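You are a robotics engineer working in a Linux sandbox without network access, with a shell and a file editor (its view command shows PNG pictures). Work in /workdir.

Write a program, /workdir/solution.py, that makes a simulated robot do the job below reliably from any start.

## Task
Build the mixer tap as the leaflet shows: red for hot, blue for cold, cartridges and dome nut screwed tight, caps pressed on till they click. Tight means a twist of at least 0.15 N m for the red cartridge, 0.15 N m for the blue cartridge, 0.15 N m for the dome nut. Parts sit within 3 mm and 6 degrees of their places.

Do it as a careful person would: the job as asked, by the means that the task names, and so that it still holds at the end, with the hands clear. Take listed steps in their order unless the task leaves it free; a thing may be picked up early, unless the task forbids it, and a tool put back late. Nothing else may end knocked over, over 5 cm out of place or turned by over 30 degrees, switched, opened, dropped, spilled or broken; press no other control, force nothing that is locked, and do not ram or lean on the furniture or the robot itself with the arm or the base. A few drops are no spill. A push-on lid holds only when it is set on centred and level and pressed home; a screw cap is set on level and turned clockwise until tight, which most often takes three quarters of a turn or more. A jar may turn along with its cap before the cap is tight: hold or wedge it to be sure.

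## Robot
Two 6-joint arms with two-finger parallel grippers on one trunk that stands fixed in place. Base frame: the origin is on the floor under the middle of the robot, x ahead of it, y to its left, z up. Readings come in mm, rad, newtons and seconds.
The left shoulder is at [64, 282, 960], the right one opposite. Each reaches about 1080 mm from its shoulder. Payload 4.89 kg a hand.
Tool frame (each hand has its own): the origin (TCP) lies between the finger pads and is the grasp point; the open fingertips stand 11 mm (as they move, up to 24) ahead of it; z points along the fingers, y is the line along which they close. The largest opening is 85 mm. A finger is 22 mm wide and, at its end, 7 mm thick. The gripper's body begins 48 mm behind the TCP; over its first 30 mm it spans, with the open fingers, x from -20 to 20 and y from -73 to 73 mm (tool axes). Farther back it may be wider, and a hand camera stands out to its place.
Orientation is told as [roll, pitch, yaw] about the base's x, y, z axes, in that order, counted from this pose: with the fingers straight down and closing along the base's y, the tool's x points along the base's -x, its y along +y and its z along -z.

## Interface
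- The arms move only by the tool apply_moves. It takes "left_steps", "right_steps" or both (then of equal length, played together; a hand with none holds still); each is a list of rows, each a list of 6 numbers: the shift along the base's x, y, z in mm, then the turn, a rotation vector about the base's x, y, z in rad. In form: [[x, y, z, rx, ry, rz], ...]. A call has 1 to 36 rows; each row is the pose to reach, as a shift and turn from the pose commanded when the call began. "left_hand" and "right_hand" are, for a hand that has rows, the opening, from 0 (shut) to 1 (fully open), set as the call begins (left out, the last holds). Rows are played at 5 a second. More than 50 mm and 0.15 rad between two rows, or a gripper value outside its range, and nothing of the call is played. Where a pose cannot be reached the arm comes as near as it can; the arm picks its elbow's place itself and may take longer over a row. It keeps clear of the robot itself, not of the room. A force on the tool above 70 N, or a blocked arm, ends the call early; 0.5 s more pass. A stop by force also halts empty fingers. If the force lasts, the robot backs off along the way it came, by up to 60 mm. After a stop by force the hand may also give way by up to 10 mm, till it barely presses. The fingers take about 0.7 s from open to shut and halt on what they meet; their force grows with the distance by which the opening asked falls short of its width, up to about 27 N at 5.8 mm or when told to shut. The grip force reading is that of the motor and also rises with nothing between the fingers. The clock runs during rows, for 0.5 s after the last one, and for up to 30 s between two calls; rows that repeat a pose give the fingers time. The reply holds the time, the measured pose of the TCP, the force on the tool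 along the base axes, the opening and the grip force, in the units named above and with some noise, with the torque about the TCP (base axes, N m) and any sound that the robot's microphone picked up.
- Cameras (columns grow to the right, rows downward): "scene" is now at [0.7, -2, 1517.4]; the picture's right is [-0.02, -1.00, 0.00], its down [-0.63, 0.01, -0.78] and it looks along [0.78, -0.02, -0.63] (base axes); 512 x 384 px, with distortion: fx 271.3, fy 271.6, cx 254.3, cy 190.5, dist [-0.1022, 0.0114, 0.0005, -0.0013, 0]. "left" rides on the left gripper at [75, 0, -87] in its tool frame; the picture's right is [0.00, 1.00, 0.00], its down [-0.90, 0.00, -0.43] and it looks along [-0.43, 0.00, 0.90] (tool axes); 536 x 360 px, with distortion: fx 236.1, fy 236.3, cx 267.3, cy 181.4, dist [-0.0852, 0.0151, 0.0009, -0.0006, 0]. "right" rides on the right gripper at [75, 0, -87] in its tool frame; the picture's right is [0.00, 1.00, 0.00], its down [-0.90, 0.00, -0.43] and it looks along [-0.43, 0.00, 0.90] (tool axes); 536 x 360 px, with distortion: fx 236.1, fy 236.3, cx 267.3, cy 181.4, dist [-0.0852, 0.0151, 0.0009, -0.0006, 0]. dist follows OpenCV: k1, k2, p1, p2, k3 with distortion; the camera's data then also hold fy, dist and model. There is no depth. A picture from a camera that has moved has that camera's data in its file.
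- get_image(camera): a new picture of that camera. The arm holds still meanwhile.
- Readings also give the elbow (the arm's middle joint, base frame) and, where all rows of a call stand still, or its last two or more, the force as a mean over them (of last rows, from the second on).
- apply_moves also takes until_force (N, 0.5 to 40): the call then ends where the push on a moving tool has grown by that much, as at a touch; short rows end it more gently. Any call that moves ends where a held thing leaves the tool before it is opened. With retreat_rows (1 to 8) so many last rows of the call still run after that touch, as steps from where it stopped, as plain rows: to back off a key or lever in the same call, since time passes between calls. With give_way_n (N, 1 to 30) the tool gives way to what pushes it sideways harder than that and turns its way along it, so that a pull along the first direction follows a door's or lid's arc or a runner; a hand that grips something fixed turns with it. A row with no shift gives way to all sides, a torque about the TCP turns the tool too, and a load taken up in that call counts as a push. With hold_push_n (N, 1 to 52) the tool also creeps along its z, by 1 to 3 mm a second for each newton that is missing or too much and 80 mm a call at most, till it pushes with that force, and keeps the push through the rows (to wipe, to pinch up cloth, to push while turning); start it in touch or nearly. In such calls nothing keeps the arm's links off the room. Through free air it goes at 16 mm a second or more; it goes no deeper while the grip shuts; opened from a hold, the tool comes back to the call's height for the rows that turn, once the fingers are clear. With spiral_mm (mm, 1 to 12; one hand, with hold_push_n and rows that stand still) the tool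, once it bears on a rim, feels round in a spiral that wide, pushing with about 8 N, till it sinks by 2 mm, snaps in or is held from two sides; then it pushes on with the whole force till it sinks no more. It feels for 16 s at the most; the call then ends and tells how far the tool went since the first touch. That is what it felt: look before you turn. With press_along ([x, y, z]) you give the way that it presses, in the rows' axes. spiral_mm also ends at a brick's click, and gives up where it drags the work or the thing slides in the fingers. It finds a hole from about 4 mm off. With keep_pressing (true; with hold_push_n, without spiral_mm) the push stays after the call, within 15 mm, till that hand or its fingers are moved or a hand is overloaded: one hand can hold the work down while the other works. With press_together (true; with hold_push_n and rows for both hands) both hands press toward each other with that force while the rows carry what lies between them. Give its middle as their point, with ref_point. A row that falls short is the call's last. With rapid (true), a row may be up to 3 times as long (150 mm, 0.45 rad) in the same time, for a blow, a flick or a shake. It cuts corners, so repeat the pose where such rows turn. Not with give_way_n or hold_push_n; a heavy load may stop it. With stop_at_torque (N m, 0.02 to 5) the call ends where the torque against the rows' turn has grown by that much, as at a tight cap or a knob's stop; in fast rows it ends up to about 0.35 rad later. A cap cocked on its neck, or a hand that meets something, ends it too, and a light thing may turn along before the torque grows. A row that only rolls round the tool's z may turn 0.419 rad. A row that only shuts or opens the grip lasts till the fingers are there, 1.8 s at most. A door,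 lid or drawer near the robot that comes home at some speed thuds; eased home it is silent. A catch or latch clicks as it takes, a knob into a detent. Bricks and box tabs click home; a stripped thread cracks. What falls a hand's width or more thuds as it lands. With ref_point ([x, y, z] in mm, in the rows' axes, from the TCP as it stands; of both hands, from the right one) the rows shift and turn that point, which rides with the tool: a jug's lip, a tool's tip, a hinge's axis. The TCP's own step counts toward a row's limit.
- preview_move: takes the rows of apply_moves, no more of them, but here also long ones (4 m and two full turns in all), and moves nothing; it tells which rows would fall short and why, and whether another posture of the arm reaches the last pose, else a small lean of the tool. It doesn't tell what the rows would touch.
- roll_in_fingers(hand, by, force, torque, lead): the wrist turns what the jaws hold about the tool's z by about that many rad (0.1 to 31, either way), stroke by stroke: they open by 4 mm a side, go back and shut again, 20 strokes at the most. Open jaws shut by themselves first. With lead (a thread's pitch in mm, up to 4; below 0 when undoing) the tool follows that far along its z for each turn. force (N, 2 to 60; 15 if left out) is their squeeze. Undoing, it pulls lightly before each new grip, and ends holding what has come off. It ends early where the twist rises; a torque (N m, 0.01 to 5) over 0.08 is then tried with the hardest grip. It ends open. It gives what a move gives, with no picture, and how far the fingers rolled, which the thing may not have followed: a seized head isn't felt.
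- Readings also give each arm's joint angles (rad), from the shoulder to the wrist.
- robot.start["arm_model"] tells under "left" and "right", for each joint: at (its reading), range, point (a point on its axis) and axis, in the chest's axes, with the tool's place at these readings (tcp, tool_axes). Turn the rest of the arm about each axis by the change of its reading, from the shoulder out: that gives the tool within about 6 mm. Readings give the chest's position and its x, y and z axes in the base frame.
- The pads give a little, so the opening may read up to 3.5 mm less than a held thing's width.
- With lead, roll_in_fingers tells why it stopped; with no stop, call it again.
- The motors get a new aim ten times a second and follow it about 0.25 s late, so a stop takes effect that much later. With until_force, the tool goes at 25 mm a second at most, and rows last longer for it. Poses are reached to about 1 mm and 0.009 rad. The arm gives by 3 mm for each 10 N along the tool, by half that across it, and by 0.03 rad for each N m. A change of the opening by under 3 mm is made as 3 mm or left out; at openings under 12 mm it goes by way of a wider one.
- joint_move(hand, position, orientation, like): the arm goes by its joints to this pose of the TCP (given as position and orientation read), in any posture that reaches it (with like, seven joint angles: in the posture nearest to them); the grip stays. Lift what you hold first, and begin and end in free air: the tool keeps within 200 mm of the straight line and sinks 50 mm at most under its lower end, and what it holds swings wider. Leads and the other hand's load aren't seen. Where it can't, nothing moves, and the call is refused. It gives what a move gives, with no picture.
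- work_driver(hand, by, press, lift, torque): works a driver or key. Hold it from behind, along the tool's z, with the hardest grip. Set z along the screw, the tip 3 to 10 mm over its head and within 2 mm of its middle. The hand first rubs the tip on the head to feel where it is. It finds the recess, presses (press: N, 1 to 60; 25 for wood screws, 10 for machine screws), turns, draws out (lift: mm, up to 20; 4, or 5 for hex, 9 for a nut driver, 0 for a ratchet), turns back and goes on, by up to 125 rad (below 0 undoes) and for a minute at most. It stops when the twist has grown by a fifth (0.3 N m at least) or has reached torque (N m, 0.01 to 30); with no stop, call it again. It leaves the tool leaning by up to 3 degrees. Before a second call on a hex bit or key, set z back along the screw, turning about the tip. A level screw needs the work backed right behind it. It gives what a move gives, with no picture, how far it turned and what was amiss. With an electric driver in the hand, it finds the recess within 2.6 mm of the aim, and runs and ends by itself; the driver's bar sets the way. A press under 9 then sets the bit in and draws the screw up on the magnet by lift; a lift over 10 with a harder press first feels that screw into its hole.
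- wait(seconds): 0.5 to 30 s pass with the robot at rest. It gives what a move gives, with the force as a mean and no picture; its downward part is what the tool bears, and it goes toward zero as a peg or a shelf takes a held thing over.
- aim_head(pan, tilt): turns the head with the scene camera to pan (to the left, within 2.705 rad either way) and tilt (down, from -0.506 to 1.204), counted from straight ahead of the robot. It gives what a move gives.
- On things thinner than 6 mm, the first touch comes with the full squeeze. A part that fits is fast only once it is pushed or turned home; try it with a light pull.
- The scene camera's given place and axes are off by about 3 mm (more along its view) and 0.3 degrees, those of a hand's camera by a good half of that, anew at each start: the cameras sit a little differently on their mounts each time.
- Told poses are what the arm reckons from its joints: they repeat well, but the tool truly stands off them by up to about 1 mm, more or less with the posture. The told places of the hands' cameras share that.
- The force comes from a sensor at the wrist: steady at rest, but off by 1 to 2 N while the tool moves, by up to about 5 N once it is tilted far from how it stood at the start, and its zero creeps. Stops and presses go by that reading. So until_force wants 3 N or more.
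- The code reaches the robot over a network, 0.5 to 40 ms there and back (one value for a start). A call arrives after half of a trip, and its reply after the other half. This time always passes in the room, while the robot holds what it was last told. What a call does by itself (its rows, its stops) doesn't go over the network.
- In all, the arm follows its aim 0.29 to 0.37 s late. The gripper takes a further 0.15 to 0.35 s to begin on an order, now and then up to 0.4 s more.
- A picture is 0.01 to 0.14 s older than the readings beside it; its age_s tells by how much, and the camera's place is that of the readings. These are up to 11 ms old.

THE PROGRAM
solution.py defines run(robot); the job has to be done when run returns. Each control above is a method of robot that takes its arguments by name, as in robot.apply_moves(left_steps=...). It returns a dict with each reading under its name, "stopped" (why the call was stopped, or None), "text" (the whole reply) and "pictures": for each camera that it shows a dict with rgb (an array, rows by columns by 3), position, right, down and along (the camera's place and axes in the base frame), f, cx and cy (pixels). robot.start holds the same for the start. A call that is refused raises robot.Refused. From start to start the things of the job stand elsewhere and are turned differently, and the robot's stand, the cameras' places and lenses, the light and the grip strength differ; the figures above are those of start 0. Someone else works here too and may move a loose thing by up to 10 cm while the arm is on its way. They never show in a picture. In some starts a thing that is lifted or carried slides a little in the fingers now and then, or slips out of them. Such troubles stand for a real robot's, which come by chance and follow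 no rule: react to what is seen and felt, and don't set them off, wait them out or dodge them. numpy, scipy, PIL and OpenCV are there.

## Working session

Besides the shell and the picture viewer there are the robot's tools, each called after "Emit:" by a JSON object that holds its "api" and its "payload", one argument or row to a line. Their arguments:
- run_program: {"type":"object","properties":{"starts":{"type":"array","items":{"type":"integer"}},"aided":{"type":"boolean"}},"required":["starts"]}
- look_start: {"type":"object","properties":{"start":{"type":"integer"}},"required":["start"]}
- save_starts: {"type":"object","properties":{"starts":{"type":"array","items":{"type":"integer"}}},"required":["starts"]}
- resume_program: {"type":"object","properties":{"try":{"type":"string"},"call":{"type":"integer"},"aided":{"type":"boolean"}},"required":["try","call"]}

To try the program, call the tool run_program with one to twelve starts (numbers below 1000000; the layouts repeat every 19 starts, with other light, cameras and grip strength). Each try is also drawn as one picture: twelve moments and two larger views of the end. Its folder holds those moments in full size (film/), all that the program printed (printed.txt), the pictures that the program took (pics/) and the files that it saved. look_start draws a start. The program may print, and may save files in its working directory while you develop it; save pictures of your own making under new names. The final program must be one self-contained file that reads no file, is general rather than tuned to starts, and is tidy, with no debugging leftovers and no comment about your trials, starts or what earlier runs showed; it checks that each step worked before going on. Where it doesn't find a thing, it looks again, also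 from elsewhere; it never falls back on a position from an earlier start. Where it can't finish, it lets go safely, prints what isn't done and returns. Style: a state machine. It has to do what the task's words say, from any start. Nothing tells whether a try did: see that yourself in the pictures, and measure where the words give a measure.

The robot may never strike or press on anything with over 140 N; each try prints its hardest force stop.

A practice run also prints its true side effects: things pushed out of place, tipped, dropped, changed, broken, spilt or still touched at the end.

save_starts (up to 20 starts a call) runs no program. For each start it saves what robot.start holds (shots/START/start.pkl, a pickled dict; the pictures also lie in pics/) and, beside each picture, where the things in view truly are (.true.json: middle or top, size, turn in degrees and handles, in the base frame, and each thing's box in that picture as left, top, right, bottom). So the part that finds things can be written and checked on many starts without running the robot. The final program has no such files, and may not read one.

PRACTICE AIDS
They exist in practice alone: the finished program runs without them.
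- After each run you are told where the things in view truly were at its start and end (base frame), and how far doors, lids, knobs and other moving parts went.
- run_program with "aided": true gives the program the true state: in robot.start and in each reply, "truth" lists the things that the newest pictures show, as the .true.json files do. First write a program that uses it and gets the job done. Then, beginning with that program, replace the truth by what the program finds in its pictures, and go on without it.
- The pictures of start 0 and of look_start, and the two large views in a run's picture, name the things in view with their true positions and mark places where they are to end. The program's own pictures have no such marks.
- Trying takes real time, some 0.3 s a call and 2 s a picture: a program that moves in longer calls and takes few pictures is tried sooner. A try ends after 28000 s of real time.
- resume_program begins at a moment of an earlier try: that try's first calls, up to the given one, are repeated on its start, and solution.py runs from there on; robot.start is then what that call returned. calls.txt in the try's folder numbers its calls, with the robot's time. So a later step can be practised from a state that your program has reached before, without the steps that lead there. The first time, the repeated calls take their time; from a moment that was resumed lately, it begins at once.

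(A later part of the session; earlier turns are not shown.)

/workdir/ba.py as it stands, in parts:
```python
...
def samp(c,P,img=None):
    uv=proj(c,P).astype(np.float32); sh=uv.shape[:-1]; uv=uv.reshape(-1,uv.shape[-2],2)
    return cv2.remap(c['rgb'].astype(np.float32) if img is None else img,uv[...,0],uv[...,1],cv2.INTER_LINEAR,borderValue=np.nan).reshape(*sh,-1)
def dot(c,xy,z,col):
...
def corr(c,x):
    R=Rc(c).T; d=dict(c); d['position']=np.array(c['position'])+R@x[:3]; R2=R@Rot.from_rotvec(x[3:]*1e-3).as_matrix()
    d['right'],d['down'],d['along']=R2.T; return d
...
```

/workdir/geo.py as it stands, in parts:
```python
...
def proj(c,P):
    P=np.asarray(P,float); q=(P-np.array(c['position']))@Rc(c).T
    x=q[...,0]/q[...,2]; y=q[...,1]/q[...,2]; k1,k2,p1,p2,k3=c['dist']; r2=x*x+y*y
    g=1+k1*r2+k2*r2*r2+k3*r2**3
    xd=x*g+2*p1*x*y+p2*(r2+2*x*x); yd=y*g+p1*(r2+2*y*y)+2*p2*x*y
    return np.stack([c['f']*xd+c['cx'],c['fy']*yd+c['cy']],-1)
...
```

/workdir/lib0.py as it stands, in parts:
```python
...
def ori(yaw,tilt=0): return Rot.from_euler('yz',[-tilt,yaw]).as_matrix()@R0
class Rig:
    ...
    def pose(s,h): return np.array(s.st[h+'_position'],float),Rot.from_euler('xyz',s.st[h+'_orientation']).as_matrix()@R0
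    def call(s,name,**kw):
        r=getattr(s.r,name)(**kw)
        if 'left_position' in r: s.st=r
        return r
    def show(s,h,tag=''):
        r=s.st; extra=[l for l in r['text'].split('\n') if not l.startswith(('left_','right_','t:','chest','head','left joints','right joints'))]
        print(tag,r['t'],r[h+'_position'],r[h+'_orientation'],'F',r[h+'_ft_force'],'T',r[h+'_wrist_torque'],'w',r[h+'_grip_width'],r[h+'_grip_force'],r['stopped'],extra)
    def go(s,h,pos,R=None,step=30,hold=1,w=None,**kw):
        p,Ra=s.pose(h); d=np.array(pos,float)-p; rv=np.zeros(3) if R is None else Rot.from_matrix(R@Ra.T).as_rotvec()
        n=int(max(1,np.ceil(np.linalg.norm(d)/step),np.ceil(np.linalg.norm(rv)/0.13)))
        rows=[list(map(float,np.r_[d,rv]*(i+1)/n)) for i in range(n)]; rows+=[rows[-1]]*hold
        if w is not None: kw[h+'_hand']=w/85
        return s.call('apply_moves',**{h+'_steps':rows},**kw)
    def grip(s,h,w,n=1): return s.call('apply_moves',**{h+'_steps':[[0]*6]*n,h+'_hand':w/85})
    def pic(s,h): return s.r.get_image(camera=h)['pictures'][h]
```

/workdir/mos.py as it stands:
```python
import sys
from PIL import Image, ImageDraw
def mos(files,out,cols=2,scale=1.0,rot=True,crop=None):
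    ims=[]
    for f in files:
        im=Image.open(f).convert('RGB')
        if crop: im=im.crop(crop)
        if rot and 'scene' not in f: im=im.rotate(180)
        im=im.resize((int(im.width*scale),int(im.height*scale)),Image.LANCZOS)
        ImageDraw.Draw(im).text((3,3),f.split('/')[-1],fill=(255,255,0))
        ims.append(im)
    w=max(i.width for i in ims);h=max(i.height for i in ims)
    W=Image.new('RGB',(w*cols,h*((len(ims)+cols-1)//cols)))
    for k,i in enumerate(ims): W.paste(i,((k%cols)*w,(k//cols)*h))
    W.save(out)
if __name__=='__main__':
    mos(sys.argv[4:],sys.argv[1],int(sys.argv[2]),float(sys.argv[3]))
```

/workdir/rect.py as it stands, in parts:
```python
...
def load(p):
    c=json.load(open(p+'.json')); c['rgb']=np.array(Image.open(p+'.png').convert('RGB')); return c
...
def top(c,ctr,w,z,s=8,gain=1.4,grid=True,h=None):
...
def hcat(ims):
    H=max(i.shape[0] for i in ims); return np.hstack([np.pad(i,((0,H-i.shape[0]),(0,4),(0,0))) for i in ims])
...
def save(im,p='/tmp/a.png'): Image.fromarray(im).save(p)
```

Emit:
{"api": "run_program", "payload": {
  "starts": [8]
}}

```text
start 8: the program ran to its end; ended at 107 s after 70 calls; force stops 0; side effects: none; picture: runs/004_start8/film.png
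truly, at the start (base frame, mm): mixer body middle [657.0, 3.0, 912.0], turned -2.0 degrees; rubber seal middle [619.0, -169.0, 868.0], turned 179.0 degrees; chrome cover middle [632.0, 351.0, 878.0], turned -179.0 degrees; tap handle middle [722.0, 353.0, 875.0], turned -179.0 degrees; glide ring middle [679.0, -175.0, 874.0], turned 179.0 degrees; rubber seal middle [618.0, -224.0, 868.0], turned 179.0 degrees; chrome cover middle [635.0, 191.0, 878.0], turned -179.0 degrees; tap handle middle [725.0, 193.0, 875.0], turned -179.0 degrees; glide ring middle [678.0, -245.0, 874.0], turned 179.0 degrees; swivel spout middle [738.0, -274.0, 899.0], turned 179.0 degrees; red cartridge middle [723.0, 273.0, 897.0], turned -179.0 degrees; red handle cap middle [617.0, -339.0, 870.0], turned 179.0 degrees; blue cartridge middle [633.0, 271.0, 897.0], turned -179.0 degrees; blue handle cap middle [618.0, -284.0, 870.0], turned 179.0 degrees; dome nut middle [678.0, -315.0, 875.0], turned 179.0 degrees; green tray middle [678.0, 272.0, 866.0], turned -89.0 degrees
truly, at the end (base frame, mm): mixer body middle [654.0, 18.0, 912.0], turned -5.0 degrees; rubber seal middle [619.0, -169.0, 868.0], turned 179.0 degrees; glide ring middle [679.0, -175.0, 874.0], turned 179.0 degrees; rubber seal middle [618.0, -224.0, 868.0], turned 179.0 degrees; chrome cover middle [635.0, 191.0, 878.0], turned -179.0 degrees; tap handle middle [725.0, 193.0, 875.0], turned -179.0 degrees; glide ring middle [678.0, -245.0, 874.0], turned 179.0 degrees; swivel spout middle [738.0, -274.0, 899.0], turned 179.0 degrees; red cartridge middle [723.0, 273.0, 897.0], turned -179.0 degrees; red handle cap middle [617.0, -339.0, 870.0], turned 179.0 degrees; blue cartridge middle [633.0, 271.0,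 897.0], turned -179.0 degrees; blue handle cap middle [618.0, -284.0, 870.0], turned 179.0 degrees; dome nut middle [678.0, -315.0, 875.0], turned 179.0 degrees; mixer tap leaflet middle [905.0, 30.0, 993.0], turned -90.0 degrees; teal tray middle [683.0, -255.0, 881.0], turned -91.0 degrees; teaspoon middle [895.0, -225.0, 867.0], turned 174.0 degrees
): the force on the tool changed by as much as was asked; the commanded pose now lies on the row's line, as far along as the tool got ["stopped in row 8 (left hand): the force on the tool changed by as much as was asked; the commanded pose now lies on the row's line, as far along as the tool got"]
wait 87.2 [656.2, -27.3, 903.2] [0.001, 0.0, 0.002] F [-0.2, -0.4, 0.5] T [0.04, -0.02, 0.03] w 20.0 0.2 None []
touch35 91.8 [655.5, -27.4, 906.4] [0.001, 0.0, 0.002] F [-0.1, 0.1, 0.7] T [-0.03, -0.04, 0.03] w 34.8 0.0 stopped in row 6 (left hand): the force on the tool changed by as much as was asked; the commanded pose now lies on the row's line, as far along as the tool got ["stopped in row 6 (left hand): the force on the tool changed by as much as was asked; the commanded pose now lies on the row's line, as far along as the tool got"]
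wait 92.9 [655.6, -27.3, 906.6] [0.001, 0.0, 0.002] F [-0.1, -0.1, 0.7] T [0.0, -0.03, 0.03] w 34.8 0.1 None []
touch46 97.2 [656.4, -27.9, 910.5] [0.005, 0.0, -0.003] F [0.6, -0.7, 1.1] T [0.01, 0.02, 0.0] w 45.9 0.0 stopped in row 4 (left hand): the force on the tool changed by as much as was asked; the commanded pose now lies on the row's line, as far along as the tool got ["stopped in row 4 (left hand): the force on the tool changed by as much as was asked; the commanded pose now lies on the row's line, as far along as the tool got"]
wait 98.3 [656.6, -27.9, 911.0] [0.0, 0.0, 0.002] F [2.4, -3.6, 0.7] T [0.11, 0.12, -0.1] w 45.6 0.1 None []
touch85 102.9 [654.9, -30.2, 905.5] [-0.011, 0.003, 0.002] F [1.2, -2.9, -0.5] T [0.01, 0.17, 0.0] w 84.5 0.1 stopped in row 3 (left hand): the force on the tool changed by as much as was asked; the commanded pose now lies on the row's line, as far along as the tool got ["stopped in row 3 (left hand): the force on the tool changed by as much as was asked; the commanded pose now lies on the row's line, as far along as the tool got"]
wait 104.0 [654.9, -30.2, 905.6] [-0.011, 0.003, 0.002] F [0.6, -3.0, -1.2] T [0.0, 0.1, 0.0] w 84.5 0.0 None []
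dict_keys(['stopped', 'text', 't', 'left_position', 'left_orientation', 'left_ft_force', 'left_wrist_torque', 'left_grip_width', 'left_grip_force', 'left_joint angles', 'left_elbow', 'right_position', 'right_orientation', 'right_ft_force', 'right_wrist_torque', 'right_grip_width', 'right_grip_force', 'right_joint angles', 'right_elbow', "left joints allow a turn about the tool's z of", 'chest position', 'chest axes', 'head pan, tilt', 'pictures'])
```

```bash
cd /workdir; cut -c1-200 runs/004_start8/printed.txt | head -42; P=runs/004_start8/pics; F=($(ls $P/*left.png)); python3 mos.py /tmp/a.png 3 1.1 ${F[1]} ${F[2]} ${F[5]} ${F[7]} ${F[11]} ${F[13]}
```

```text
[705.  100.7 990. ] 8.1 [706.0, 100.5, 990.2] [0.002, 0.0, 0.902] F [0.6, 0.3, 0.8] T [-0.02, 0.06, 0.02] w 85.3 0.0 None []
[ 7.203e+02 -4.000e-01  9.900e+02] 11.6 [719.5, 0.2, 990.3] [-0.003, 0.002, -0.606] F [0.6, 0.0, 0.8] T [0.0, 0.07, 0.01] w 85.3 0.1 None []
[620.5 -22.8 990. ] 15.2 [620.8, -23.3, 989.8] [0.0, 0.0, -2.095] F [0.9, 0.8, 0.1] T [-0.1, 0.1, 0.01] w 85.3 0.1 None []
[630.  103.3 990. ] 22.0 [629.7, 103.3, 990.0] [-0.001, -0.002, 0.896] F [0.6, 0.2, 1.0] T [-0.03, 0.09, 0.0] w 85.3 0.1 None []
[645.3   2.2 990. ] 25.5 [646.0, 2.9, 989.5] [0.005, 0.0, -0.6] F [0.5, -0.4, -0.2] T [0.06, 0.05, 0.0] w 85.3 0.0 None []
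[545.5 -20.1 990. ] 29.1 [545.3, -20.7, 990.7] [0.0, -0.002, -2.096] F [0.4, -0.6, -0.3] T [0.09, 0.04, -0.01] w 85.3 0.0 None []
[695.5 -25.4 990. ] 34.7 [694.7, -25.1, 989.4] [-0.003, -0.003, -2.096] F [0.3, 0.2, 0.2] T [-0.04, 0.01, 0.01] w 85.3 0.0 None []
[659.1  28.8 990. ] 37.2 [659.7, 28.9, 990.1] [0.001, -0.003, -3.004] F [0.9, -0.2, 0.4] T [0.02, 0.14, 0.02] w 85.3 0.1 None []
[723.7 -35.  990. ] 40.6 [723.3, -35.4, 990.5] [-0.002, 0.0, -1.7] F [0.5, 0.9, 0.0] T [-0.14, 0.06, 0.01] w 85.3 0.0 None []
[703.6  61.7 990. ] 46.8 [704.3, 62.3, 990.6] [-0.003, -0.003, 0.899] F [0.4, 0.1, 0.3] T [-0.04, 0.03, 0.01] w 85.3 0.1 None []
[718.9 -39.3 990. ] 50.4 [718.5, -39.5, 989.2] [0.002, 0.0, -0.595] F [1.2, 0.0, 0.9] T [-0.01, 0.16, 0.01] w 85.3 0.1 None []
[619.1 -61.7 990. ] 53.9 [619.1, -62.0, 990.0] [0.0, -0.002, -2.099] F [0.5, 0.5, 0.2] T [-0.07, 0.07, 0.02] w 85.3 0.0 None []
target[655.9530151  -26.98172481 960.        ] 60.6 [656.1, -27.2, 959.8] [0.0, 0.002, 0.002] F [0.4, -0.9, 0.4] T [0.13, 0.05, 0.0] w 0.0 28.6 None []
corr 61.5 [656.1, -27.2, 959.9] [0.0, 0.002, 0.002] F [0.2, -1.0, 0.3] T [0.14, 0.02, 0.0] w 0.0 29.1 None []
corr 62.4 [656.1, -26.6, 960.7] [0.0, 0.002, -0.007] F [0.4, -0.7, 0.6] T [0.11, 0.05, 0.02] w 0.0 29.4 None []
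corr 63.3 [656.1, -26.6, 959.6] [0.002, -0.009, 0.002] F [0.8, 0.2, 1.0] T [-0.03, 0.09, 0.01] w 0.0 28.5 None []
corr 64.2 [655.1, -27.3, 960.4] [0.0, 0.002, 0.002] F [0.9, 0.4, 1.0] T [-0.07, 0.11, 0.01] w 0.0 29.1 None []
+.3 65.1 [655.2, -27.2, 960.6] [0.0, 0.0, 0.002] F [0.7, 0.2, 0.5] T [-0.05, 0.08, 0.01] w 0.0 29.2 None []
+.3 66.0 [656.3, -27.2, 960.6] [0.0, 0.0, 0.002] F [0.5, 0.1, 0.6] T [-0.01, 0.07, 0.0] w 0.0 28.4 None []
+.3 66.9 [656.3, -27.2, 960.6] [0.0, 0.0, 0.002] F [0.5, 0.0, 0.3] T [0.0, 0.07, 0.0] w 0.0 29.2 None []
+.3 67.8 [656.3, -27.2, 960.6] [0.0, 0.0, 0.002] F [0.7, -0.1, 0.4] T [0.01, 0.1, 0.0] w 0.0 29.1 None []
+.3 68.7 [657.5, -27.3, 960.6] [0.0, 0.0, 0.002] F [1.2, 0.1, 0.7] T [-0.03, 0.17, 0.01] w 0.0 28.4 None []
+.3 69.6 [657.5, -27.3, 960.5] [0.0, 0.0, 0.002] F [0.5, 0.2, 0.5] T [-0.04, 0.07, 0.01] w 0.0 28.5 None []
-5 70.5 [657.3, -27.1, 955.3] [0.0, 0.0, 0.002] F [0.7, 0.0, 0.5] T [0.0, 0.08, 0.02] w 0.0 28.5 None []
-5 71.4 [657.5, -27.4, 950.4] [0.0, 0.0, 0.002] F [1.0, 1.0, 0.4] T [-0.13, 0.11, 0.01] w 0.0 29.0 None []
-5 72.3 [657.2, -27.1, 945.2] [0.0, 0.002, 0.002] F [0.6, -0.2, 1.6] T [0.03, 0.07, 0.0] w 0.0 28.7 None []
-5 73.2 [657.3, -27.1, 940.0] [0.0, 0.002, 0.002] F [0.8, 0.3, 1.0] T [-0.05, 0.09, 0.02] w 0.0 28.8 None []
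-5 74.1 [657.3, -27.0, 935.1] [0.0, 0.002, 0.002] F [1.3, 0.2, 0.9] T [-0.04, 0.19, 0.01] w 0.0 29.3 None []
-5 75.0 [657.3, -27.1, 929.9] [0.0, 0.002, 0.002] F [0.6, 0.1, 1.2] T [-0.03, 0.08, 0.03] w 0.0 29.1 None []
touch0 79.7 [655.8, -27.7, 899.2] [0.002, 0.0, 0.002] F [-0.2, -0.1, 0.7] T [0.0, -0.03, 0.02] w 0.0 28.7 stopped in row 12 (left hand): the force on the tool changed by as much as was asked; the comm
wait 80.8 [655.9, -27.7, 899.5] [0.002, 0.0, 0.002] F [0.0, 0.0, 0.7] T [-0.04, 0.0, 0.02] w 0.0 29.1 None []
touch20 86.0 [656.1, -27.3, 903.0] [0.001, 0.0, 0.002] F [-0.1, -0.1, 0.2] T [-0.04, 0.0, 0.04] w 20.0 0.0 stopped in row 8 (left hand): the force on the tool changed by as much as was asked; the comm
wait 87.2 [656.2, -27.3, 903.2] [0.001, 0.0, 0.002] F [-0.2, -0.4, 0.5] T [0.04, -0.02, 0.03] w 20.0 0.2 None []
touch35 91.8 [655.5, -27.4, 906.4] [0.001, 0.0, 0.002] F [-0.1, 0.1, 0.7] T [-0.03, -0.04, 0.03] w 34.8 0.0 stopped in row 6 (left hand): the force on the tool changed by as much as was asked; the com
wait 92.9 [655.6, -27.3, 906.6] [0.001, 0.0, 0.002] F [-0.1, -0.1, 0.7] T [0.0, -0.03, 0.03] w 34.8 0.1 None []
touch46 97.2 [656.4, -27.9, 910.5] [0.005, 0.0, -0.003] F [0.6, -0.7, 1.1] T [0.01, 0.02, 0.0] w 45.9 0.0 stopped in row 4 (left hand): the force on the tool changed by as much as was asked; the comma
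wait 98.3 [656.6, -27.9, 911.0] [0.0, 0.0, 0.002] F [2.4, -3.6, 0.7] T [0.11, 0.12, -0.1] w 45.6 0.1 None []
touch85 102.9 [654.9, -30.2, 905.5] [-0.011, 0.003, 0.002] F [1.2, -2.9, -0.5] T [0.01, 0.17, 0.0] w 84.5 0.1 stopped in row 3 (left hand): the force on the tool changed by as much as was asked; the c
wait 104.0 [654.9, -30.2, 905.6] [-0.011, 0.003, 0.002] F [0.6, -3.0, -1.2] T [0.0, 0.1, 0.0] w 84.5 0.0 None []
dict_keys(['stopped', 'text', 't', 'left_position', 'left_orientation', 'left_ft_force', 'left_wrist_torque', 'left_grip_width', 'left_grip_force', 'left_joint angles', 'left_elbow', 'right_position',
```

View /tmp/a.png

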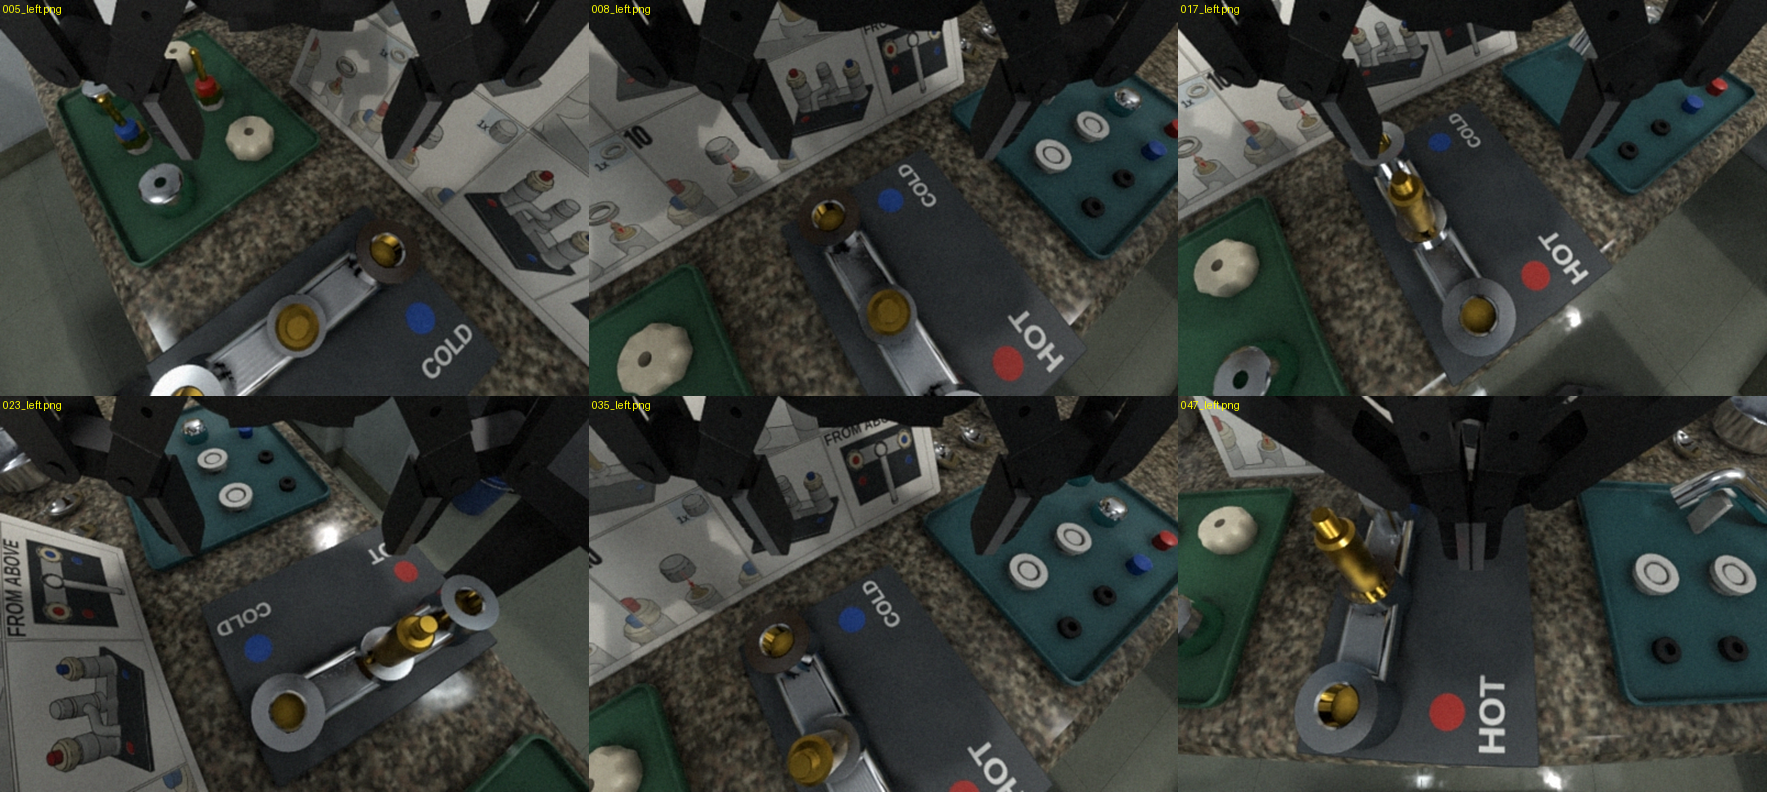

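```bash
cd /workdir; cp lib0.py solution.py; cat >> solution.py <<'E'
def run(robot):
    g=Rig(robot); h='left'
    def seq(tag,d,n,**kw):
        o=[]
        for i in range(n):
            g.call('apply_moves',left_steps=[d],**kw); o.append(g.st['left_position']+[round(1000*a) for a in g.st['left_orientation']])
        o=np.array(o); print(tag)
        for k in range(6):
            if np.ptp(o[:,k])>(0.25 if k<3 else 2): print('   ',k,' '.join('%g'%v for v in o[:,k]))
    g.call('apply_moves',left_steps=[[20,0,-30,0,0,0],[40,0,-60,0,0,0],[60,0,-90,0,0,0]]); g.show(h)
    seq('x+',[.2,0,0,0,0,0],14); seq('x-',[-.2,0,0,0,0,0],14); seq('y+',[0,.2,0,0,0,0],12); seq('y-',[0,-.2,0,0,0,0],12)
    seq('x+1.3',[1.3,0,0,0,0,0],8); seq('x+5.3',[5.3,0,0,0,0,0],8); seq('rz',[0,0,0,0,0,.002],12); seq('ry',[0,0,0,0,.002,0],12)
    seq('x+ uf',[.2,0,0,0,0,0],10,until_force=10)
    seq('x+ gw',[.2,0,0,0,0,0],10,give_way_n=10)
    seq('x+ ref',[.2,0,0,0,0,0],10,ref_point=[0,0,-30])
    p=g.pose(h)[0]
    g.go(h,[575,273,960],ori(0))
    for w in (0,20,35,46,85):
        g.go(h,[678,240,930],ori(1.57),w=w,hold=5) if 0 else None
    g.go(h,[600,500,1000],ori(0)); g.go('right',[620,-480,1000],ori(0)); h='right'
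    for w in (0,20,35,46,85):
        g.go(h,[620,-480,900],ori(0),w=w,hold=5)
        g.go(h,[620,-480,865],ori(0),step=1.2,until_force=3); print(w,g.st['right_position'],g.st['right_ft_force'])
        g.go(h,[620,-480,900],ori(0))
E
```

```text
(no output)
```

Emit:
{"api": "run_program", "payload": {
  "starts": [8]
}}

```text
start 8: the program ran to its end; ended at 156 s after 141 calls; force stops 0; side effects: none; picture: runs/005_start8/film.png
truly, at the start (base frame, mm): mixer body middle [657.0, 3.0, 912.0], turned -2.0 degrees; rubber seal middle [619.0, -169.0, 868.0], turned 179.0 degrees; chrome cover middle [632.0, 351.0, 878.0], turned -179.0 degrees; tap handle middle [722.0, 353.0, 875.0], turned -179.0 degrees; glide ring middle [679.0, -175.0, 874.0], turned 179.0 degrees; rubber seal middle [618.0, -224.0, 868.0], turned 179.0 degrees; chrome cover middle [635.0, 191.0, 878.0], turned -179.0 degrees; tap handle middle [725.0, 193.0, 875.0], turned -179.0 degrees; glide ring middle [678.0, -245.0, 874.0], turned 179.0 degrees; swivel spout middle [738.0, -274.0, 899.0], turned 179.0 degrees; red cartridge middle [723.0, 273.0, 897.0], turned -179.0 degrees; red handle cap middle [617.0, -339.0, 870.0], turned 179.0 degrees; blue cartridge middle [633.0, 271.0, 897.0], turned -179.0 degrees; blue handle cap middle [618.0, -284.0, 870.0], turned 179.0 degrees; dome nut middle [678.0, -315.0, 875.0], turned 179.0 degrees; green tray middle [678.0, 272.0, 866.0], turned -89.0 degrees
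truly, at the end (base frame, mm): mixer body middle [657.0, 3.0, 912.0], turned -2.0 degrees; rubber seal middle [619.0, -169.0, 868.0], turned 179.0 degrees; chrome cover middle [632.0, 351.0, 878.0], turned -179.0 degrees; tap handle middle [722.0, 353.0, 875.0], turned -179.0 degrees; glide ring middle [679.0, -175.0, 874.0], turned 179.0 degrees; chrome cover middle [635.0, 191.0, 878.0], turned -179.0 degrees; tap handle middle [725.0, 193.0, 875.0], turned -179.0 degrees; glide ring middle [678.0, -245.0, 874.0], turned 179.0 degrees; swivel spout middle [738.0, -274.0, 899.0], turned 179.0 degrees; red cartridge middle [723.0, 273.0, 897.0], turned -179.0 degrees; red handle cap middle [617.0, -339.0, 870.0], turned 179.0 degrees; blue cartridge middle [633.0, 271.0, 897.0], turned -179.0 degrees; blue handle cap middle [618.0, -284.0, 870.0], turned 179.0 degrees; dome nut middle [678.0, -315.0, 875.0], turned 179.0 degrees; kitchen scale tare button middle [614.0, 475.0, 879.0], slid to -0.0 (shut 0.0, open 2.0); kitchen scale middle [700.0, 530.0, 869.0], turned -90.0 degrees
truly, parts that move: kitchen scale tare button slides from 0 (shut) to 2 (open) mm: -0 at the start, -0 to -0 on the way, -0 at the end
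 1.3 [635.4, 287.6, 1028.8] [0.0, 0.002, 0.002] F [-0.2, -0.4, 0.5] T [0.05, -0.05, 0.0] w 85.3 0.0 None []
x+
    0 635.3 636.3 636.4 636.4 636.4 636.4 636.4 637.5 637.5 637.5 637.5 637.5 638.1 638.1
    1 287.7 287.8 287.8 287.8 287.8 287.8 287.8 287.8 287.7 287.7 287.7 287.7 287.2 287.3
    2 1028.9 1028.8 1028.8 1028.8 1028.8 1028.8 1028.8 1029 1029 1029 1029 1029 1029 1029.1
x-
    0 638.1 638.1 638.1 638.1 637.2 637.2 637.2 637.2 637.2 636.1 636.1 636.1 636.1 636.1
y+
    0 636.1 636.3 636.2 636.2 636.3 636.3 636.1 636.1 636.1 636.1 636.1 635.9
    1 287.2 288.3 288.2 288.2 288.2 288.2 289.1 289 289 289 289 290.4
y-
    1 290.3 290.3 289.2 289.3 289.3 289.3 289.3 287.9 288 288 288 288
x+1.3
    0 637.1 638.2 639.1 640.7 641.9 642.8 644.9 646
    1 287.4 287.3 287.3 287.6 287.4 287.7 287.8 287.7
x+5.3
    0 651.2 656.5 661.9 667.1 672.3 677.5 682.8 688.1
    1 287.2 287.5 287.9 287.1 287.4 287.9 287.4 287.8
    2 1029.2 1029.1 1028.7 1028.9 1028.7 1028.9 1029.1 1028.9
rz
    5 2 2 10 10 10 10 10 19 19 19 19 28
ry
    4 0 0 0 9 9 9 9 18 18 18 18 18
x+ uf
    0 688.2 688.2 689.1 689.1 689.1 689.1 689.1 690.4 690.4 690.4
    1 287.8 287.8 287.8 287.8 287.8 287.8 287.8 287 287.1 287
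x+ gw
    0 690.4 690.4 691.3 691.4 691.4 691.4 691.4 692.3 692.4 692.4
x+ ref
    0 692.4 692.4 692.4 693.1 693.2 693.2 693.2 693.2 694.3 694.3
0 [619.7, -479.6, 883.8] [-0.1, 0.7, -0.4]
20 [620.2, -479.8, 884.0] [0.7, 0.7, 0.9]
35 [620.1, -480.7, 882.8] [-0.5, 1.0, 0.4]
46 [619.5, -480.4, 881.4] [0.2, 0.7, -0.2]
85 [620.2, -480.0, 870.6] [-0.2, 0.7, 0.3]
```

```bash
cd /workdir; cut -c1-200 runs/005_start8/printed.txt | head -40; cat > ba2.py <<'E'
from ba import *
a=np.radians(-2); ex=np.array([np.cos(a),np.sin(a)]); ey=np.array([-ex[1],ex[0]]); ctr=np.array([657,3])
obs=[]; fs=sorted(glob.glob('runs/004_start8/pics/*left.png'))[1:]
for f in fs:
    c=load(f[:-4])
    for k,col in enumerate('rb'):
        r=dot(c,ctr+(150*k-75)*ex-17*ey,872,col)
        if r and 21<r[1]<23: obs.append((c,k,r[0]))
def res(x):
    return np.concatenate([proj(corr(c,x[:6]),[*x[6+2*k:8+2*k],x[10]])-uv for c,k,uv in obs]+[x[:6]/[2,2,2,3,3,3]*0.1])
s=least_squares(res,np.r_[np.zeros(6),580,-10,730,-20,872],loss='soft_l1',f_scale=.3); print(s.x.round(2),np.linalg.norm(s.x[6:8]-s.x[8:10])); print(s.fun.round(2))
x=s.x; ex=(x[8:10]-x[6:8])/np.linalg.norm(x[6:8]-x[8:10]); ey=np.array([-ex[1],ex[0]]); mid=(x[6:8]+x[8:10])/2; print(mid,np.degrees(np.arctan2(ex[1],ex[0])),(mid-ctr)@ey)
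def ring(c,xy,z,r,n=48,sp=2.5):
    a=np.arange(n)*2*np.pi/n; rr=r+np.arange(-sp,sp+.01,.1)
    P=np.stack([xy[0]+np.outer(np.cos(a),rr),xy[1]+np.outer(np.sin(a),rr),np.full((n,len(rr)),z)],-1)
    I=samp(c,P); g=np.linalg.norm(ni.gaussian_filter1d(np.nan_to_num(I),4,axis=1,order=1),axis=2); k=g.argmax(1)
    ok=(k>2)&(k<len(rr)-3)&(g.max(1)>.5)
    return proj(c,P[np.arange(n),k])[ok]
cs=[corr(load(f[:-4]),x[:6]) for f in fs]
ims=[]
for name,u,z,r,idx in (('hot',-75,908,24,(3,4,5)),('cold',75,908,24,(6,7,8)),('hotb',-75,908,10.5,(3,4,5)),('coldb',75,908,10.5,(6,7,8)),('post',0,952,10,(0,1,2)),('stud',0,965,4,(0,1,2))):
  for i in idx:
    p=np.r_[mid+u*ex+56*ey,r]; c=cs[i]
    for it in range(3):
        e=ring(c,p[:2],z,p[2],sp=2.5 if it==0 else 1.2)
        f=lambda p:np.linalg.norm(onz(c,e,z)[:,:2]-p[:2],axis=1)-p[2]
        s=least_squares(f,p,loss='cauchy',f_scale=.3); p=s.x
    print(name,np.round([(p[:2]-mid)@ex,(p[:2]-mid)@ey,p[2]],2),np.median(abs(s.fun)).round(2))
  if name in('hot','cold','post'): ims.append(top(c,p,30,z,8))
save(hcat(ims))
E
python3 ba2.py
```

```text
 1.3 [635.4, 287.6, 1028.8] [0.0, 0.002, 0.002] F [-0.2, -0.4, 0.5] T [0.05, -0.05, 0.0] w 85.3 0.0 None []
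x+
    0 635.3 636.3 636.4 636.4 636.4 636.4 636.4 637.5 637.5 637.5 637.5 637.5 638.1 638.1
    1 287.7 287.8 287.8 287.8 287.8 287.8 287.8 287.8 287.7 287.7 287.7 287.7 287.2 287.3
    2 1028.9 1028.8 1028.8 1028.8 1028.8 1028.8 1028.8 1029 1029 1029 1029 1029 1029 1029.1
x-
    0 638.1 638.1 638.1 638.1 637.2 637.2 637.2 637.2 637.2 636.1 636.1 636.1 636.1 636.1
y+
    0 636.1 636.3 636.2 636.2 636.3 636.3 636.1 636.1 636.1 636.1 636.1 635.9
    1 287.2 288.3 288.2 288.2 288.2 288.2 289.1 289 289 289 289 290.4
y-
    1 290.3 290.3 289.2 289.3 289.3 289.3 289.3 287.9 288 288 288 288
x+1.3
    0 637.1 638.2 639.1 640.7 641.9 642.8 644.9 646
    1 287.4 287.3 287.3 287.6 287.4 287.7 287.8 287.7
x+5.3
    0 651.2 656.5 661.9 667.1 672.3 677.5 682.8 688.1
    1 287.2 287.5 287.9 287.1 287.4 287.9 287.4 287.8
    2 1029.2 1029.1 1028.7 1028.9 1028.7 1028.9 1029.1 1028.9
rz
    5 2 2 10 10 10 10 10 19 19 19 19 28
ry
    4 0 0 0 9 9 9 9 18 18 18 18 18
x+ uf
    0 688.2 688.2 689.1 689.1 689.1 689.1 689.1 690.4 690.4 690.4
    1 287.8 287.8 287.8 287.8 287.8 287.8 287.8 287 287.1 287
x+ gw
    0 690.4 690.4 691.3 691.4 691.4 691.4 691.4 692.3 692.4 692.4
x+ ref
    0 692.4 692.4 692.4 693.1 693.2 693.2 693.2 693.2 694.3 694.3
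0 [619.7, -479.6, 883.8] [-0.1, 0.7, -0.4]
20 [620.2, -479.8, 884.0] [0.7, 0.7, 0.9]
35 [620.1, -480.7, 882.8] [-0.5, 1.0, 0.4]
46 [619.5, -480.4, 881.4] [0.2, 0.7, -0.2]
85 [620.2, -480.0, 870.6] [-0.2, 0.7, 0.3]
[-7.3000e-01  6.3000e-01  5.6000e-01 -1.6500e+00  5.9000e-01  5.4000e-01
  5.8245e+02 -1.3170e+01  7.3240e+02 -1.8170e+01  8.7087e+02] 150.0355142885639
[-0.08 -0.04  0.16  0.19  0.07 -0.05  0.11  0.1   0.13  0.03  0.15 -0.08
  0.04  0.01 -0.01 -0.01 -0.13  0.04  0.07 -0.07 -0.09  0.09  0.   -0.06
  0.09  0.04 -0.23 -0.   -0.1   0.03  0.   -0.06  0.23  0.01 -0.08 -0.01
  0.02 -0.13 -0.36  0.01 -0.04  0.03  0.03 -0.06  0.02  0.02]
[657.42169369 -15.66987516] -1.9097919741388683 -18.645451345683238
hot [-74.74  56.69  25.35] 0.35
hot [-74.46  55.02  24.02] 0.27
hot [-73.81  53.88  23.18] 0.23
cold [74.9  54.59 23.28] 0.31
cold [74.05 54.11 23.28] 0.29
cold [74.47 54.18 23.07] 0.31
hotb [-74.39  53.5   10.97] 0.24
hotb [-75.37  53.7   10.64] 0.32
hotb [-74.26  53.69  11.03] 0.14
coldb [75.84 53.83 10.99] 0.2
coldb [75.99 53.61 10.94] 0.2
coldb [75.44 53.26 10.53] 0.18
post [-0.31 55.46 11.7 ] 0.26
post [-0.88 55.28 11.62] 0.25
post [ 0.23 55.59 11.66] 0.32
stud [ 0.3  56.08  6.5 ] 0.28
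stud [ 0.29 53.56  4.3 ] 0.18
stud [ 0.13 56.07  6.44] 0.29
```

View /tmp/a.png

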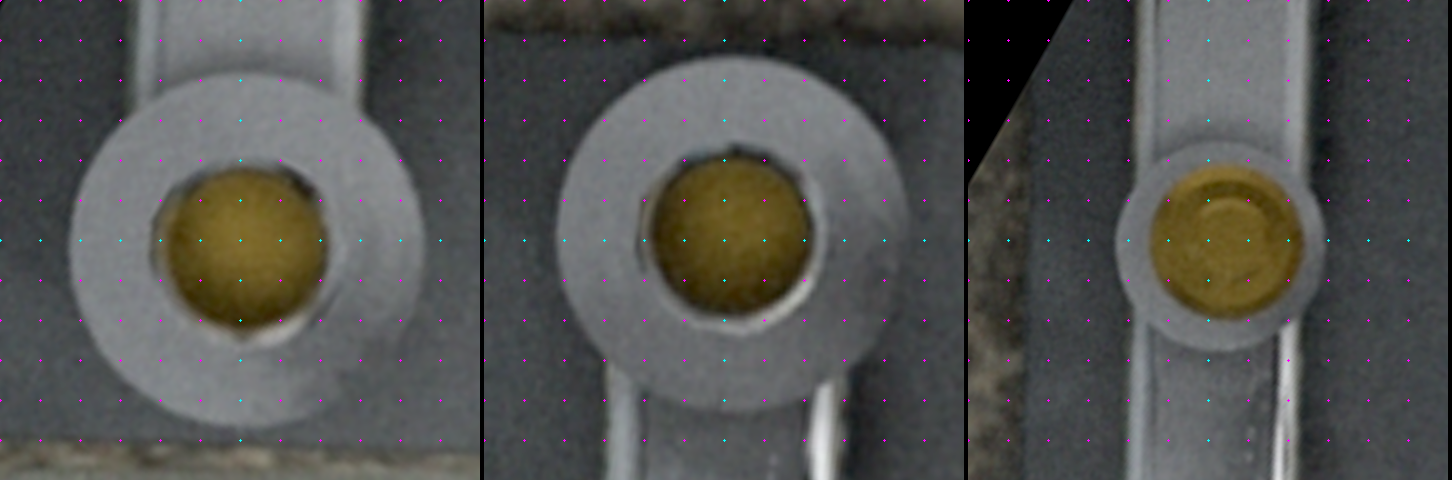

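```bash
cd /workdir; sed -i "s/908,24,/908,22,/g; s/952,10,/952,9.7,/; s/+56\*ey,r/+53.7*ey,r/; s/sp=2.5 if it==0 else 1.2/sp=1.2/; s/print(s.fun.round(2))$//" ba2.py; python3 ba2.py; cat >> ba2.py <<'E'
for name,u,z,r in (('hot',-75,908,22),('cold',75,908,22),('boss',0,902,18)):
    p=np.r_[mid+u*ex+53.7*ey,z,r]
    for it in range(4):
        E=[(c,ring(c,p[:2],p[2],p[3],sp=1.5)) for c in cs]
        f=lambda p:np.concatenate([np.linalg.norm(onz(c,e,p[2])[:,:2]-p[:2],axis=1)-p[3] for c,e in E if len(e)])
        s=least_squares(f,p,loss='cauchy',f_scale=.2); p=s.x
    print('multi',name,np.round([(p[:2]-mid)@ex,(p[:2]-mid)@ey,p[2],p[3]],2),np.median(abs(s.fun)).round(2))
E
python3 ba2.py | grep multi
```

```text
[-7.3000e-01  6.3000e-01  5.6000e-01 -1.6500e+00  5.9000e-01  5.4000e-01
  5.8245e+02 -1.3170e+01  7.3240e+02 -1.8170e+01  8.7087e+02] 150.0355142885639
[657.42169369 -15.66987516] -1.9097919741388683 -18.645451345683238
hot [-74.88  52.88  22.1 ] 0.08
hot [-75.1   52.94  22.09] 0.08
hot [-74.98  53.04  22.09] 0.09
cold [75.18 53.17 22.15] 0.08
cold [75.15 53.16 22.14] 0.09
cold [75.27 53.15 22.06] 0.01
hotb [-74.25  53.37  10.89] 0.22
hotb [-75.11  52.78  10.16] 0.07
hotb [-74.73  52.93  10.35] 0.13
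coldb [75.44 53.14 10.37] 0.18
coldb [74.83 53.21 10.  ] 0.11
coldb [75.45 53.26 10.51] 0.21
post [1.000e-02 5.323e+01 9.710e+00] 0.02
post [-0.09 53.25  9.73] 0.02
post [ 0.07 53.32  9.69] 0.01
stud [ 0.39 53.22  4.13] 0.21
stud [ 0.29 53.55  4.31] 0.18
stud [ 0.6  53.39  4.39] 0.13
multi hot [-74.99  53.07 908.5   22.13] 0.11
multi cold [ 75.19  53.11 908.5   22.06] 0.2
multi boss [3.0000e-02 5.3100e+01 9.0426e+02 1.8120e+01] 0.22
```

```bash
cd /workdir; cat > core.py <<'E'
import math
import cv2
import numpy as np
from scipy import ndimage
from scipy.optimize import least_squares
from scipy.spatial.transform import Rotation

UP = np.array([0.0, 0.0, 1.0])
TOOL_DOWN = np.diag([-1.0, 1.0, -1.0])
CAMERA_AT = np.array([75.0, 0.0, -87.0])
DOT_Z = 871.0
DOT_SPAN = 150.0
DOT_TO_AXIS = 53.1
SHOULDER = {"left": np.array([60.0, 420.0, 960.0]), "right": np.array([60.0, -420.0, 960.0])}

def wrap(a):
    return (a + math.pi) % (2 * math.pi) - math.pi

def heading(a):
    return np.array([math.cos(a), math.sin(a), 0.0])

def at_height(p, z):
    return np.array([p[0], p[1], z], float)

def tool_axes(yaw, tilt=0.0):
    c, s, ct, st = math.cos(yaw), math.sin(yaw), math.cos(tilt), math.sin(tilt)
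    return np.array([[-c * ct, -s, c * st], [-s * ct, c, s * st], [-st, 0.0, -ct]])

def yaw_tilt(R):
    return math.atan2(-R[0, 1], R[1, 1]), math.atan2(-R[2, 0], -R[2, 2])

def tip_length(width):
    return math.sqrt(57.15 ** 2 - (width / 2 - 4.9) ** 2) - 33.0

def arm_state(hand, tcp, R):
    """Spare reach (mm) and wrist roll (rad) of an arm at a pose."""
    wrist = tcp - 242.0 * R[:, 2] - SHOULDER[hand]
    side = 134.0 if hand == "left" else -134.0
    out = heading(math.atan2(wrist[1], wrist[0]) + math.asin(side / max(math.hypot(*wrist[:2]), 140.0)))
    across = np.array([-out[1], out[0], 0.0])
    link = np.cross(R[:, 2], across)
    link /= np.linalg.norm(link)
    end = wrist - 100.0 * link
    roll = math.atan2(link @ -R[:, 1], link @ -R[:, 0])
    return 816.5 - math.hypot(end @ out, end[2]), roll

class View:
    def __init__(self, picture, mount=None):
        self.picture = picture
        self.rgb = np.asarray(picture["rgb"], np.float32)
        self.eye = np.array(picture["position"], float)
        self.axes = np.array([picture["right"], picture["down"], picture["along"]], float).T
        if mount is not None:
            self.eye = self.eye + self.axes @ mount[:3]
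            self.axes = self.axes @ Rotation.from_rotvec(mount[3:] * 1e-3).as_matrix()
    def project(self, points):
        q = (np.asarray(points, float) - self.eye) @ self.axes
        depth = np.maximum(q[..., 2], 1.0)
        x, y = np.clip(q[..., 0] / depth, -1.9, 1.9), np.clip(q[..., 1] / depth, -1.9, 1.9)
        c = self.picture
        k1, k2, p1, p2, k3 = c["dist"]
        r2 = x * x + y * y
        g = 1 + r2 * (k1 + r2 * (k2 + r2 * k3))
        return np.stack([c["f"] * (x * g + 2 * p1 * x * y + p2 * (r2 + 2 * x * x)) + c["cx"],
                         c["fy"] * (y * g + p1 * (r2 + 2 * y * y) + 2 * p2 * x * y) + c["cy"]], -1)
    def patch(self, centre, half, step):
        a = np.arange(-half, half + step / 2, step)
        grid = np.stack([*np.meshgrid(a, a, indexing="ij"), np.zeros((len(a), len(a)))], -1) + centre
        uv = self.project(grid).astype(np.float32)
        return grid, cv2.remap(self.rgb, uv[..., 0], uv[..., 1], cv2.INTER_LINEAR, borderValue=(np.nan,)*4)

def dot_pixel(view, guess, colour):
    centre = at_height(guess, DOT_Z)
    for _ in range(3):
        grid, rgb = view.patch(centre, 16, 0.25)
        if np.isnan(rgb).any():
            return None
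        tint = rgb[..., 0] - rgb[..., 1] if colour == "red" else rgb[..., 2] - rgb[..., 0]
        low, high = np.percentile(tint, [30, 90])
        if high - low < 15:
            return None
        weight = np.clip((tint - low) / (high - low) * 2.5 - 0.75, 0, 1)
        labels, _ = ndimage.label(weight > 0)
        weight *= labels == np.argmax(np.bincount(labels.ravel())[1:]) + 1
        centre = (grid * weight[..., None]).sum((0, 1)) / weight.sum()
    size = 2 * math.sqrt(weight.sum() / 16 / math.pi)
    return view.project(centre) if abs(size - 22) < 1.0 else None

def body_point(body, along, back, z):
    return at_height(body[:2], z) + along * heading(body[2]) + back * heading(body[2] + math.pi / 2)

def body_dots(body):
    return np.array([body_point(body, s * DOT_SPAN / 2, -DOT_TO_AXIS, DOT_Z) for s in (-1, 1)])
E
cat lib0.py core.py > solution.py; cat >> solution.py <<'E'
def run(robot):
    g=Rig(robot); T={}
    for t in robot.start['truth']: T.setdefault(t['name'],[]).append(np.array(t['centre'],float))
    b=[t for t in robot.start['truth'] if t['name']=='mixer body'][0]; a=math.radians(b['yaw'])
    body=np.r_[(np.array(b['centre'])+34.5*heading(a+math.pi/2))[:2],a]
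    home={'left':[550,380,1080],'right':[550,-380,1080]}
    mount={}
    def seen(v): return [(k,uv) for k,c in enumerate(('red','blue')) for uv in [dot_pixel(v,body_dots(body)[k],c)] if uv is not None]
    g.go('left',home['left'],ori(0))
    for h in ('right','left'):
        obs=[]
        for yaw in (1.6,0.3,-1.0,-2.2) if h=='left' else (-1.5,-0.3,1.0,2.2):
            R=ori(yaw); g.go(h,at_height(body_dots(body).mean(0),1010)-45*R[:,0],R,hold=2); pic=g.pic(h)
            obs+=[(pic,k,uv) for k,uv in seen(View(pic))]
        s=least_squares(lambda x:np.concatenate([View(p,x[:6]).project(body_dots(x[6:])[k])-uv for p,k,uv in obs]+[x[:6]/[2,2,2,3,3,3]*.1]),np.r_[np.zeros(6),body])
        mount[h]=s.x[:6]; body=s.x[6:]; print(h,len(obs),s.x.round(2),np.std(s.fun).round(2))
        g.go(h,home[h],ori(0))
    def find(h):
        nonlocal body
        R=ori(0.6); g.go(h,at_height(body_dots(body).mean(0),1020)-45*R[:,0],R,hold=2); v=View(g.pic(h),mount[h]); o=seen(v)
        s=least_squares(lambda x:np.concatenate([v.project(body_dots(x)[k])-uv for k,uv in o]),body); body=s.x; print('body',len(o),body.round(3),s.fun.round(2))
    def pick(h,p,ztip,w,yaw):
        R=ori(yaw); e=tip_length(w)
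        g.go(h,at_height(p,1010),R,w=w+20); g.go(h,at_height(p,max(ztip+e+50,0))-(60 if w!=26 else 0)*R[:,0],R); g.pic(h)
        g.go(h,at_height(p,ztip+e+50),R); g.pic(h)
        g.go(h,at_height(p,ztip+e),R,step=10,until_force=5); g.show(h,'down')
        g.grip(h,0); g.show(h,'grip'); off=R.T@(p-g.pose(h)[0]); print('off',off.round(1))
        g.go(h,at_height(p,ztip+e+25),R,step=8); g.go(h,at_height(p,1012),R); g.show(h,'lift'); g.pic(h)
        return off[0],e
    def place(h,u,xo,zhover,zend,yaw,f=4):
        find(h); R=ori(yaw); p=body_point(body,u,0,0)-xo*R[:,0]
        g.go(h,at_height(p,1012),R); g.go(h,at_height(p,zhover),R,step=10)
        for i in range(3):
            err=g.pose(h)[0][:2]-p[:2]
            if np.abs(err).max()<.45: break
            g.go(h,at_height(p,zhover),R,hold=0)
        print('err',(g.pose(h)[0][:2]-p[:2]).round(2)); g.pic(h)
        n=min(36,int((zhover-zend)/1.5)+1)
        g.call('apply_moves',**{h+'_steps':[[0,0,(zend-zhover)*(i+1)/n,0,0,0] for i in range(n)]},until_force=f); g.show(h,'insert'); print('err',(g.pose(h)[0][:2]-p[:2]).round(2))
    def leave(h,w):
        g.grip(h,w+14); g.show(h,'open'); g.go(h,at_height(g.pose(h)[0],1012),step=15); g.pic(h)
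    h='right'
    for p,u in zip(T['rubber seal'],(-75,75)):
        xo,e=pick(h,p,867.5,19,0); place(h,u,xo,908+e+12,908+e-3,0); leave(h,19)
        R=ori(0.5); g.go(h,body_point(body,u,0,1000)-60*R[:,0],R); g.pic(h)
    g.go(h,home[h],ori(0)); h='left'
    xo,e=pick(h,T['red cartridge'][0],874,26,math.pi/6); place(h,-75,xo,912+e+15,908+e,-0.3)
    g.pic(h)
E
```

```text
(no output)
```

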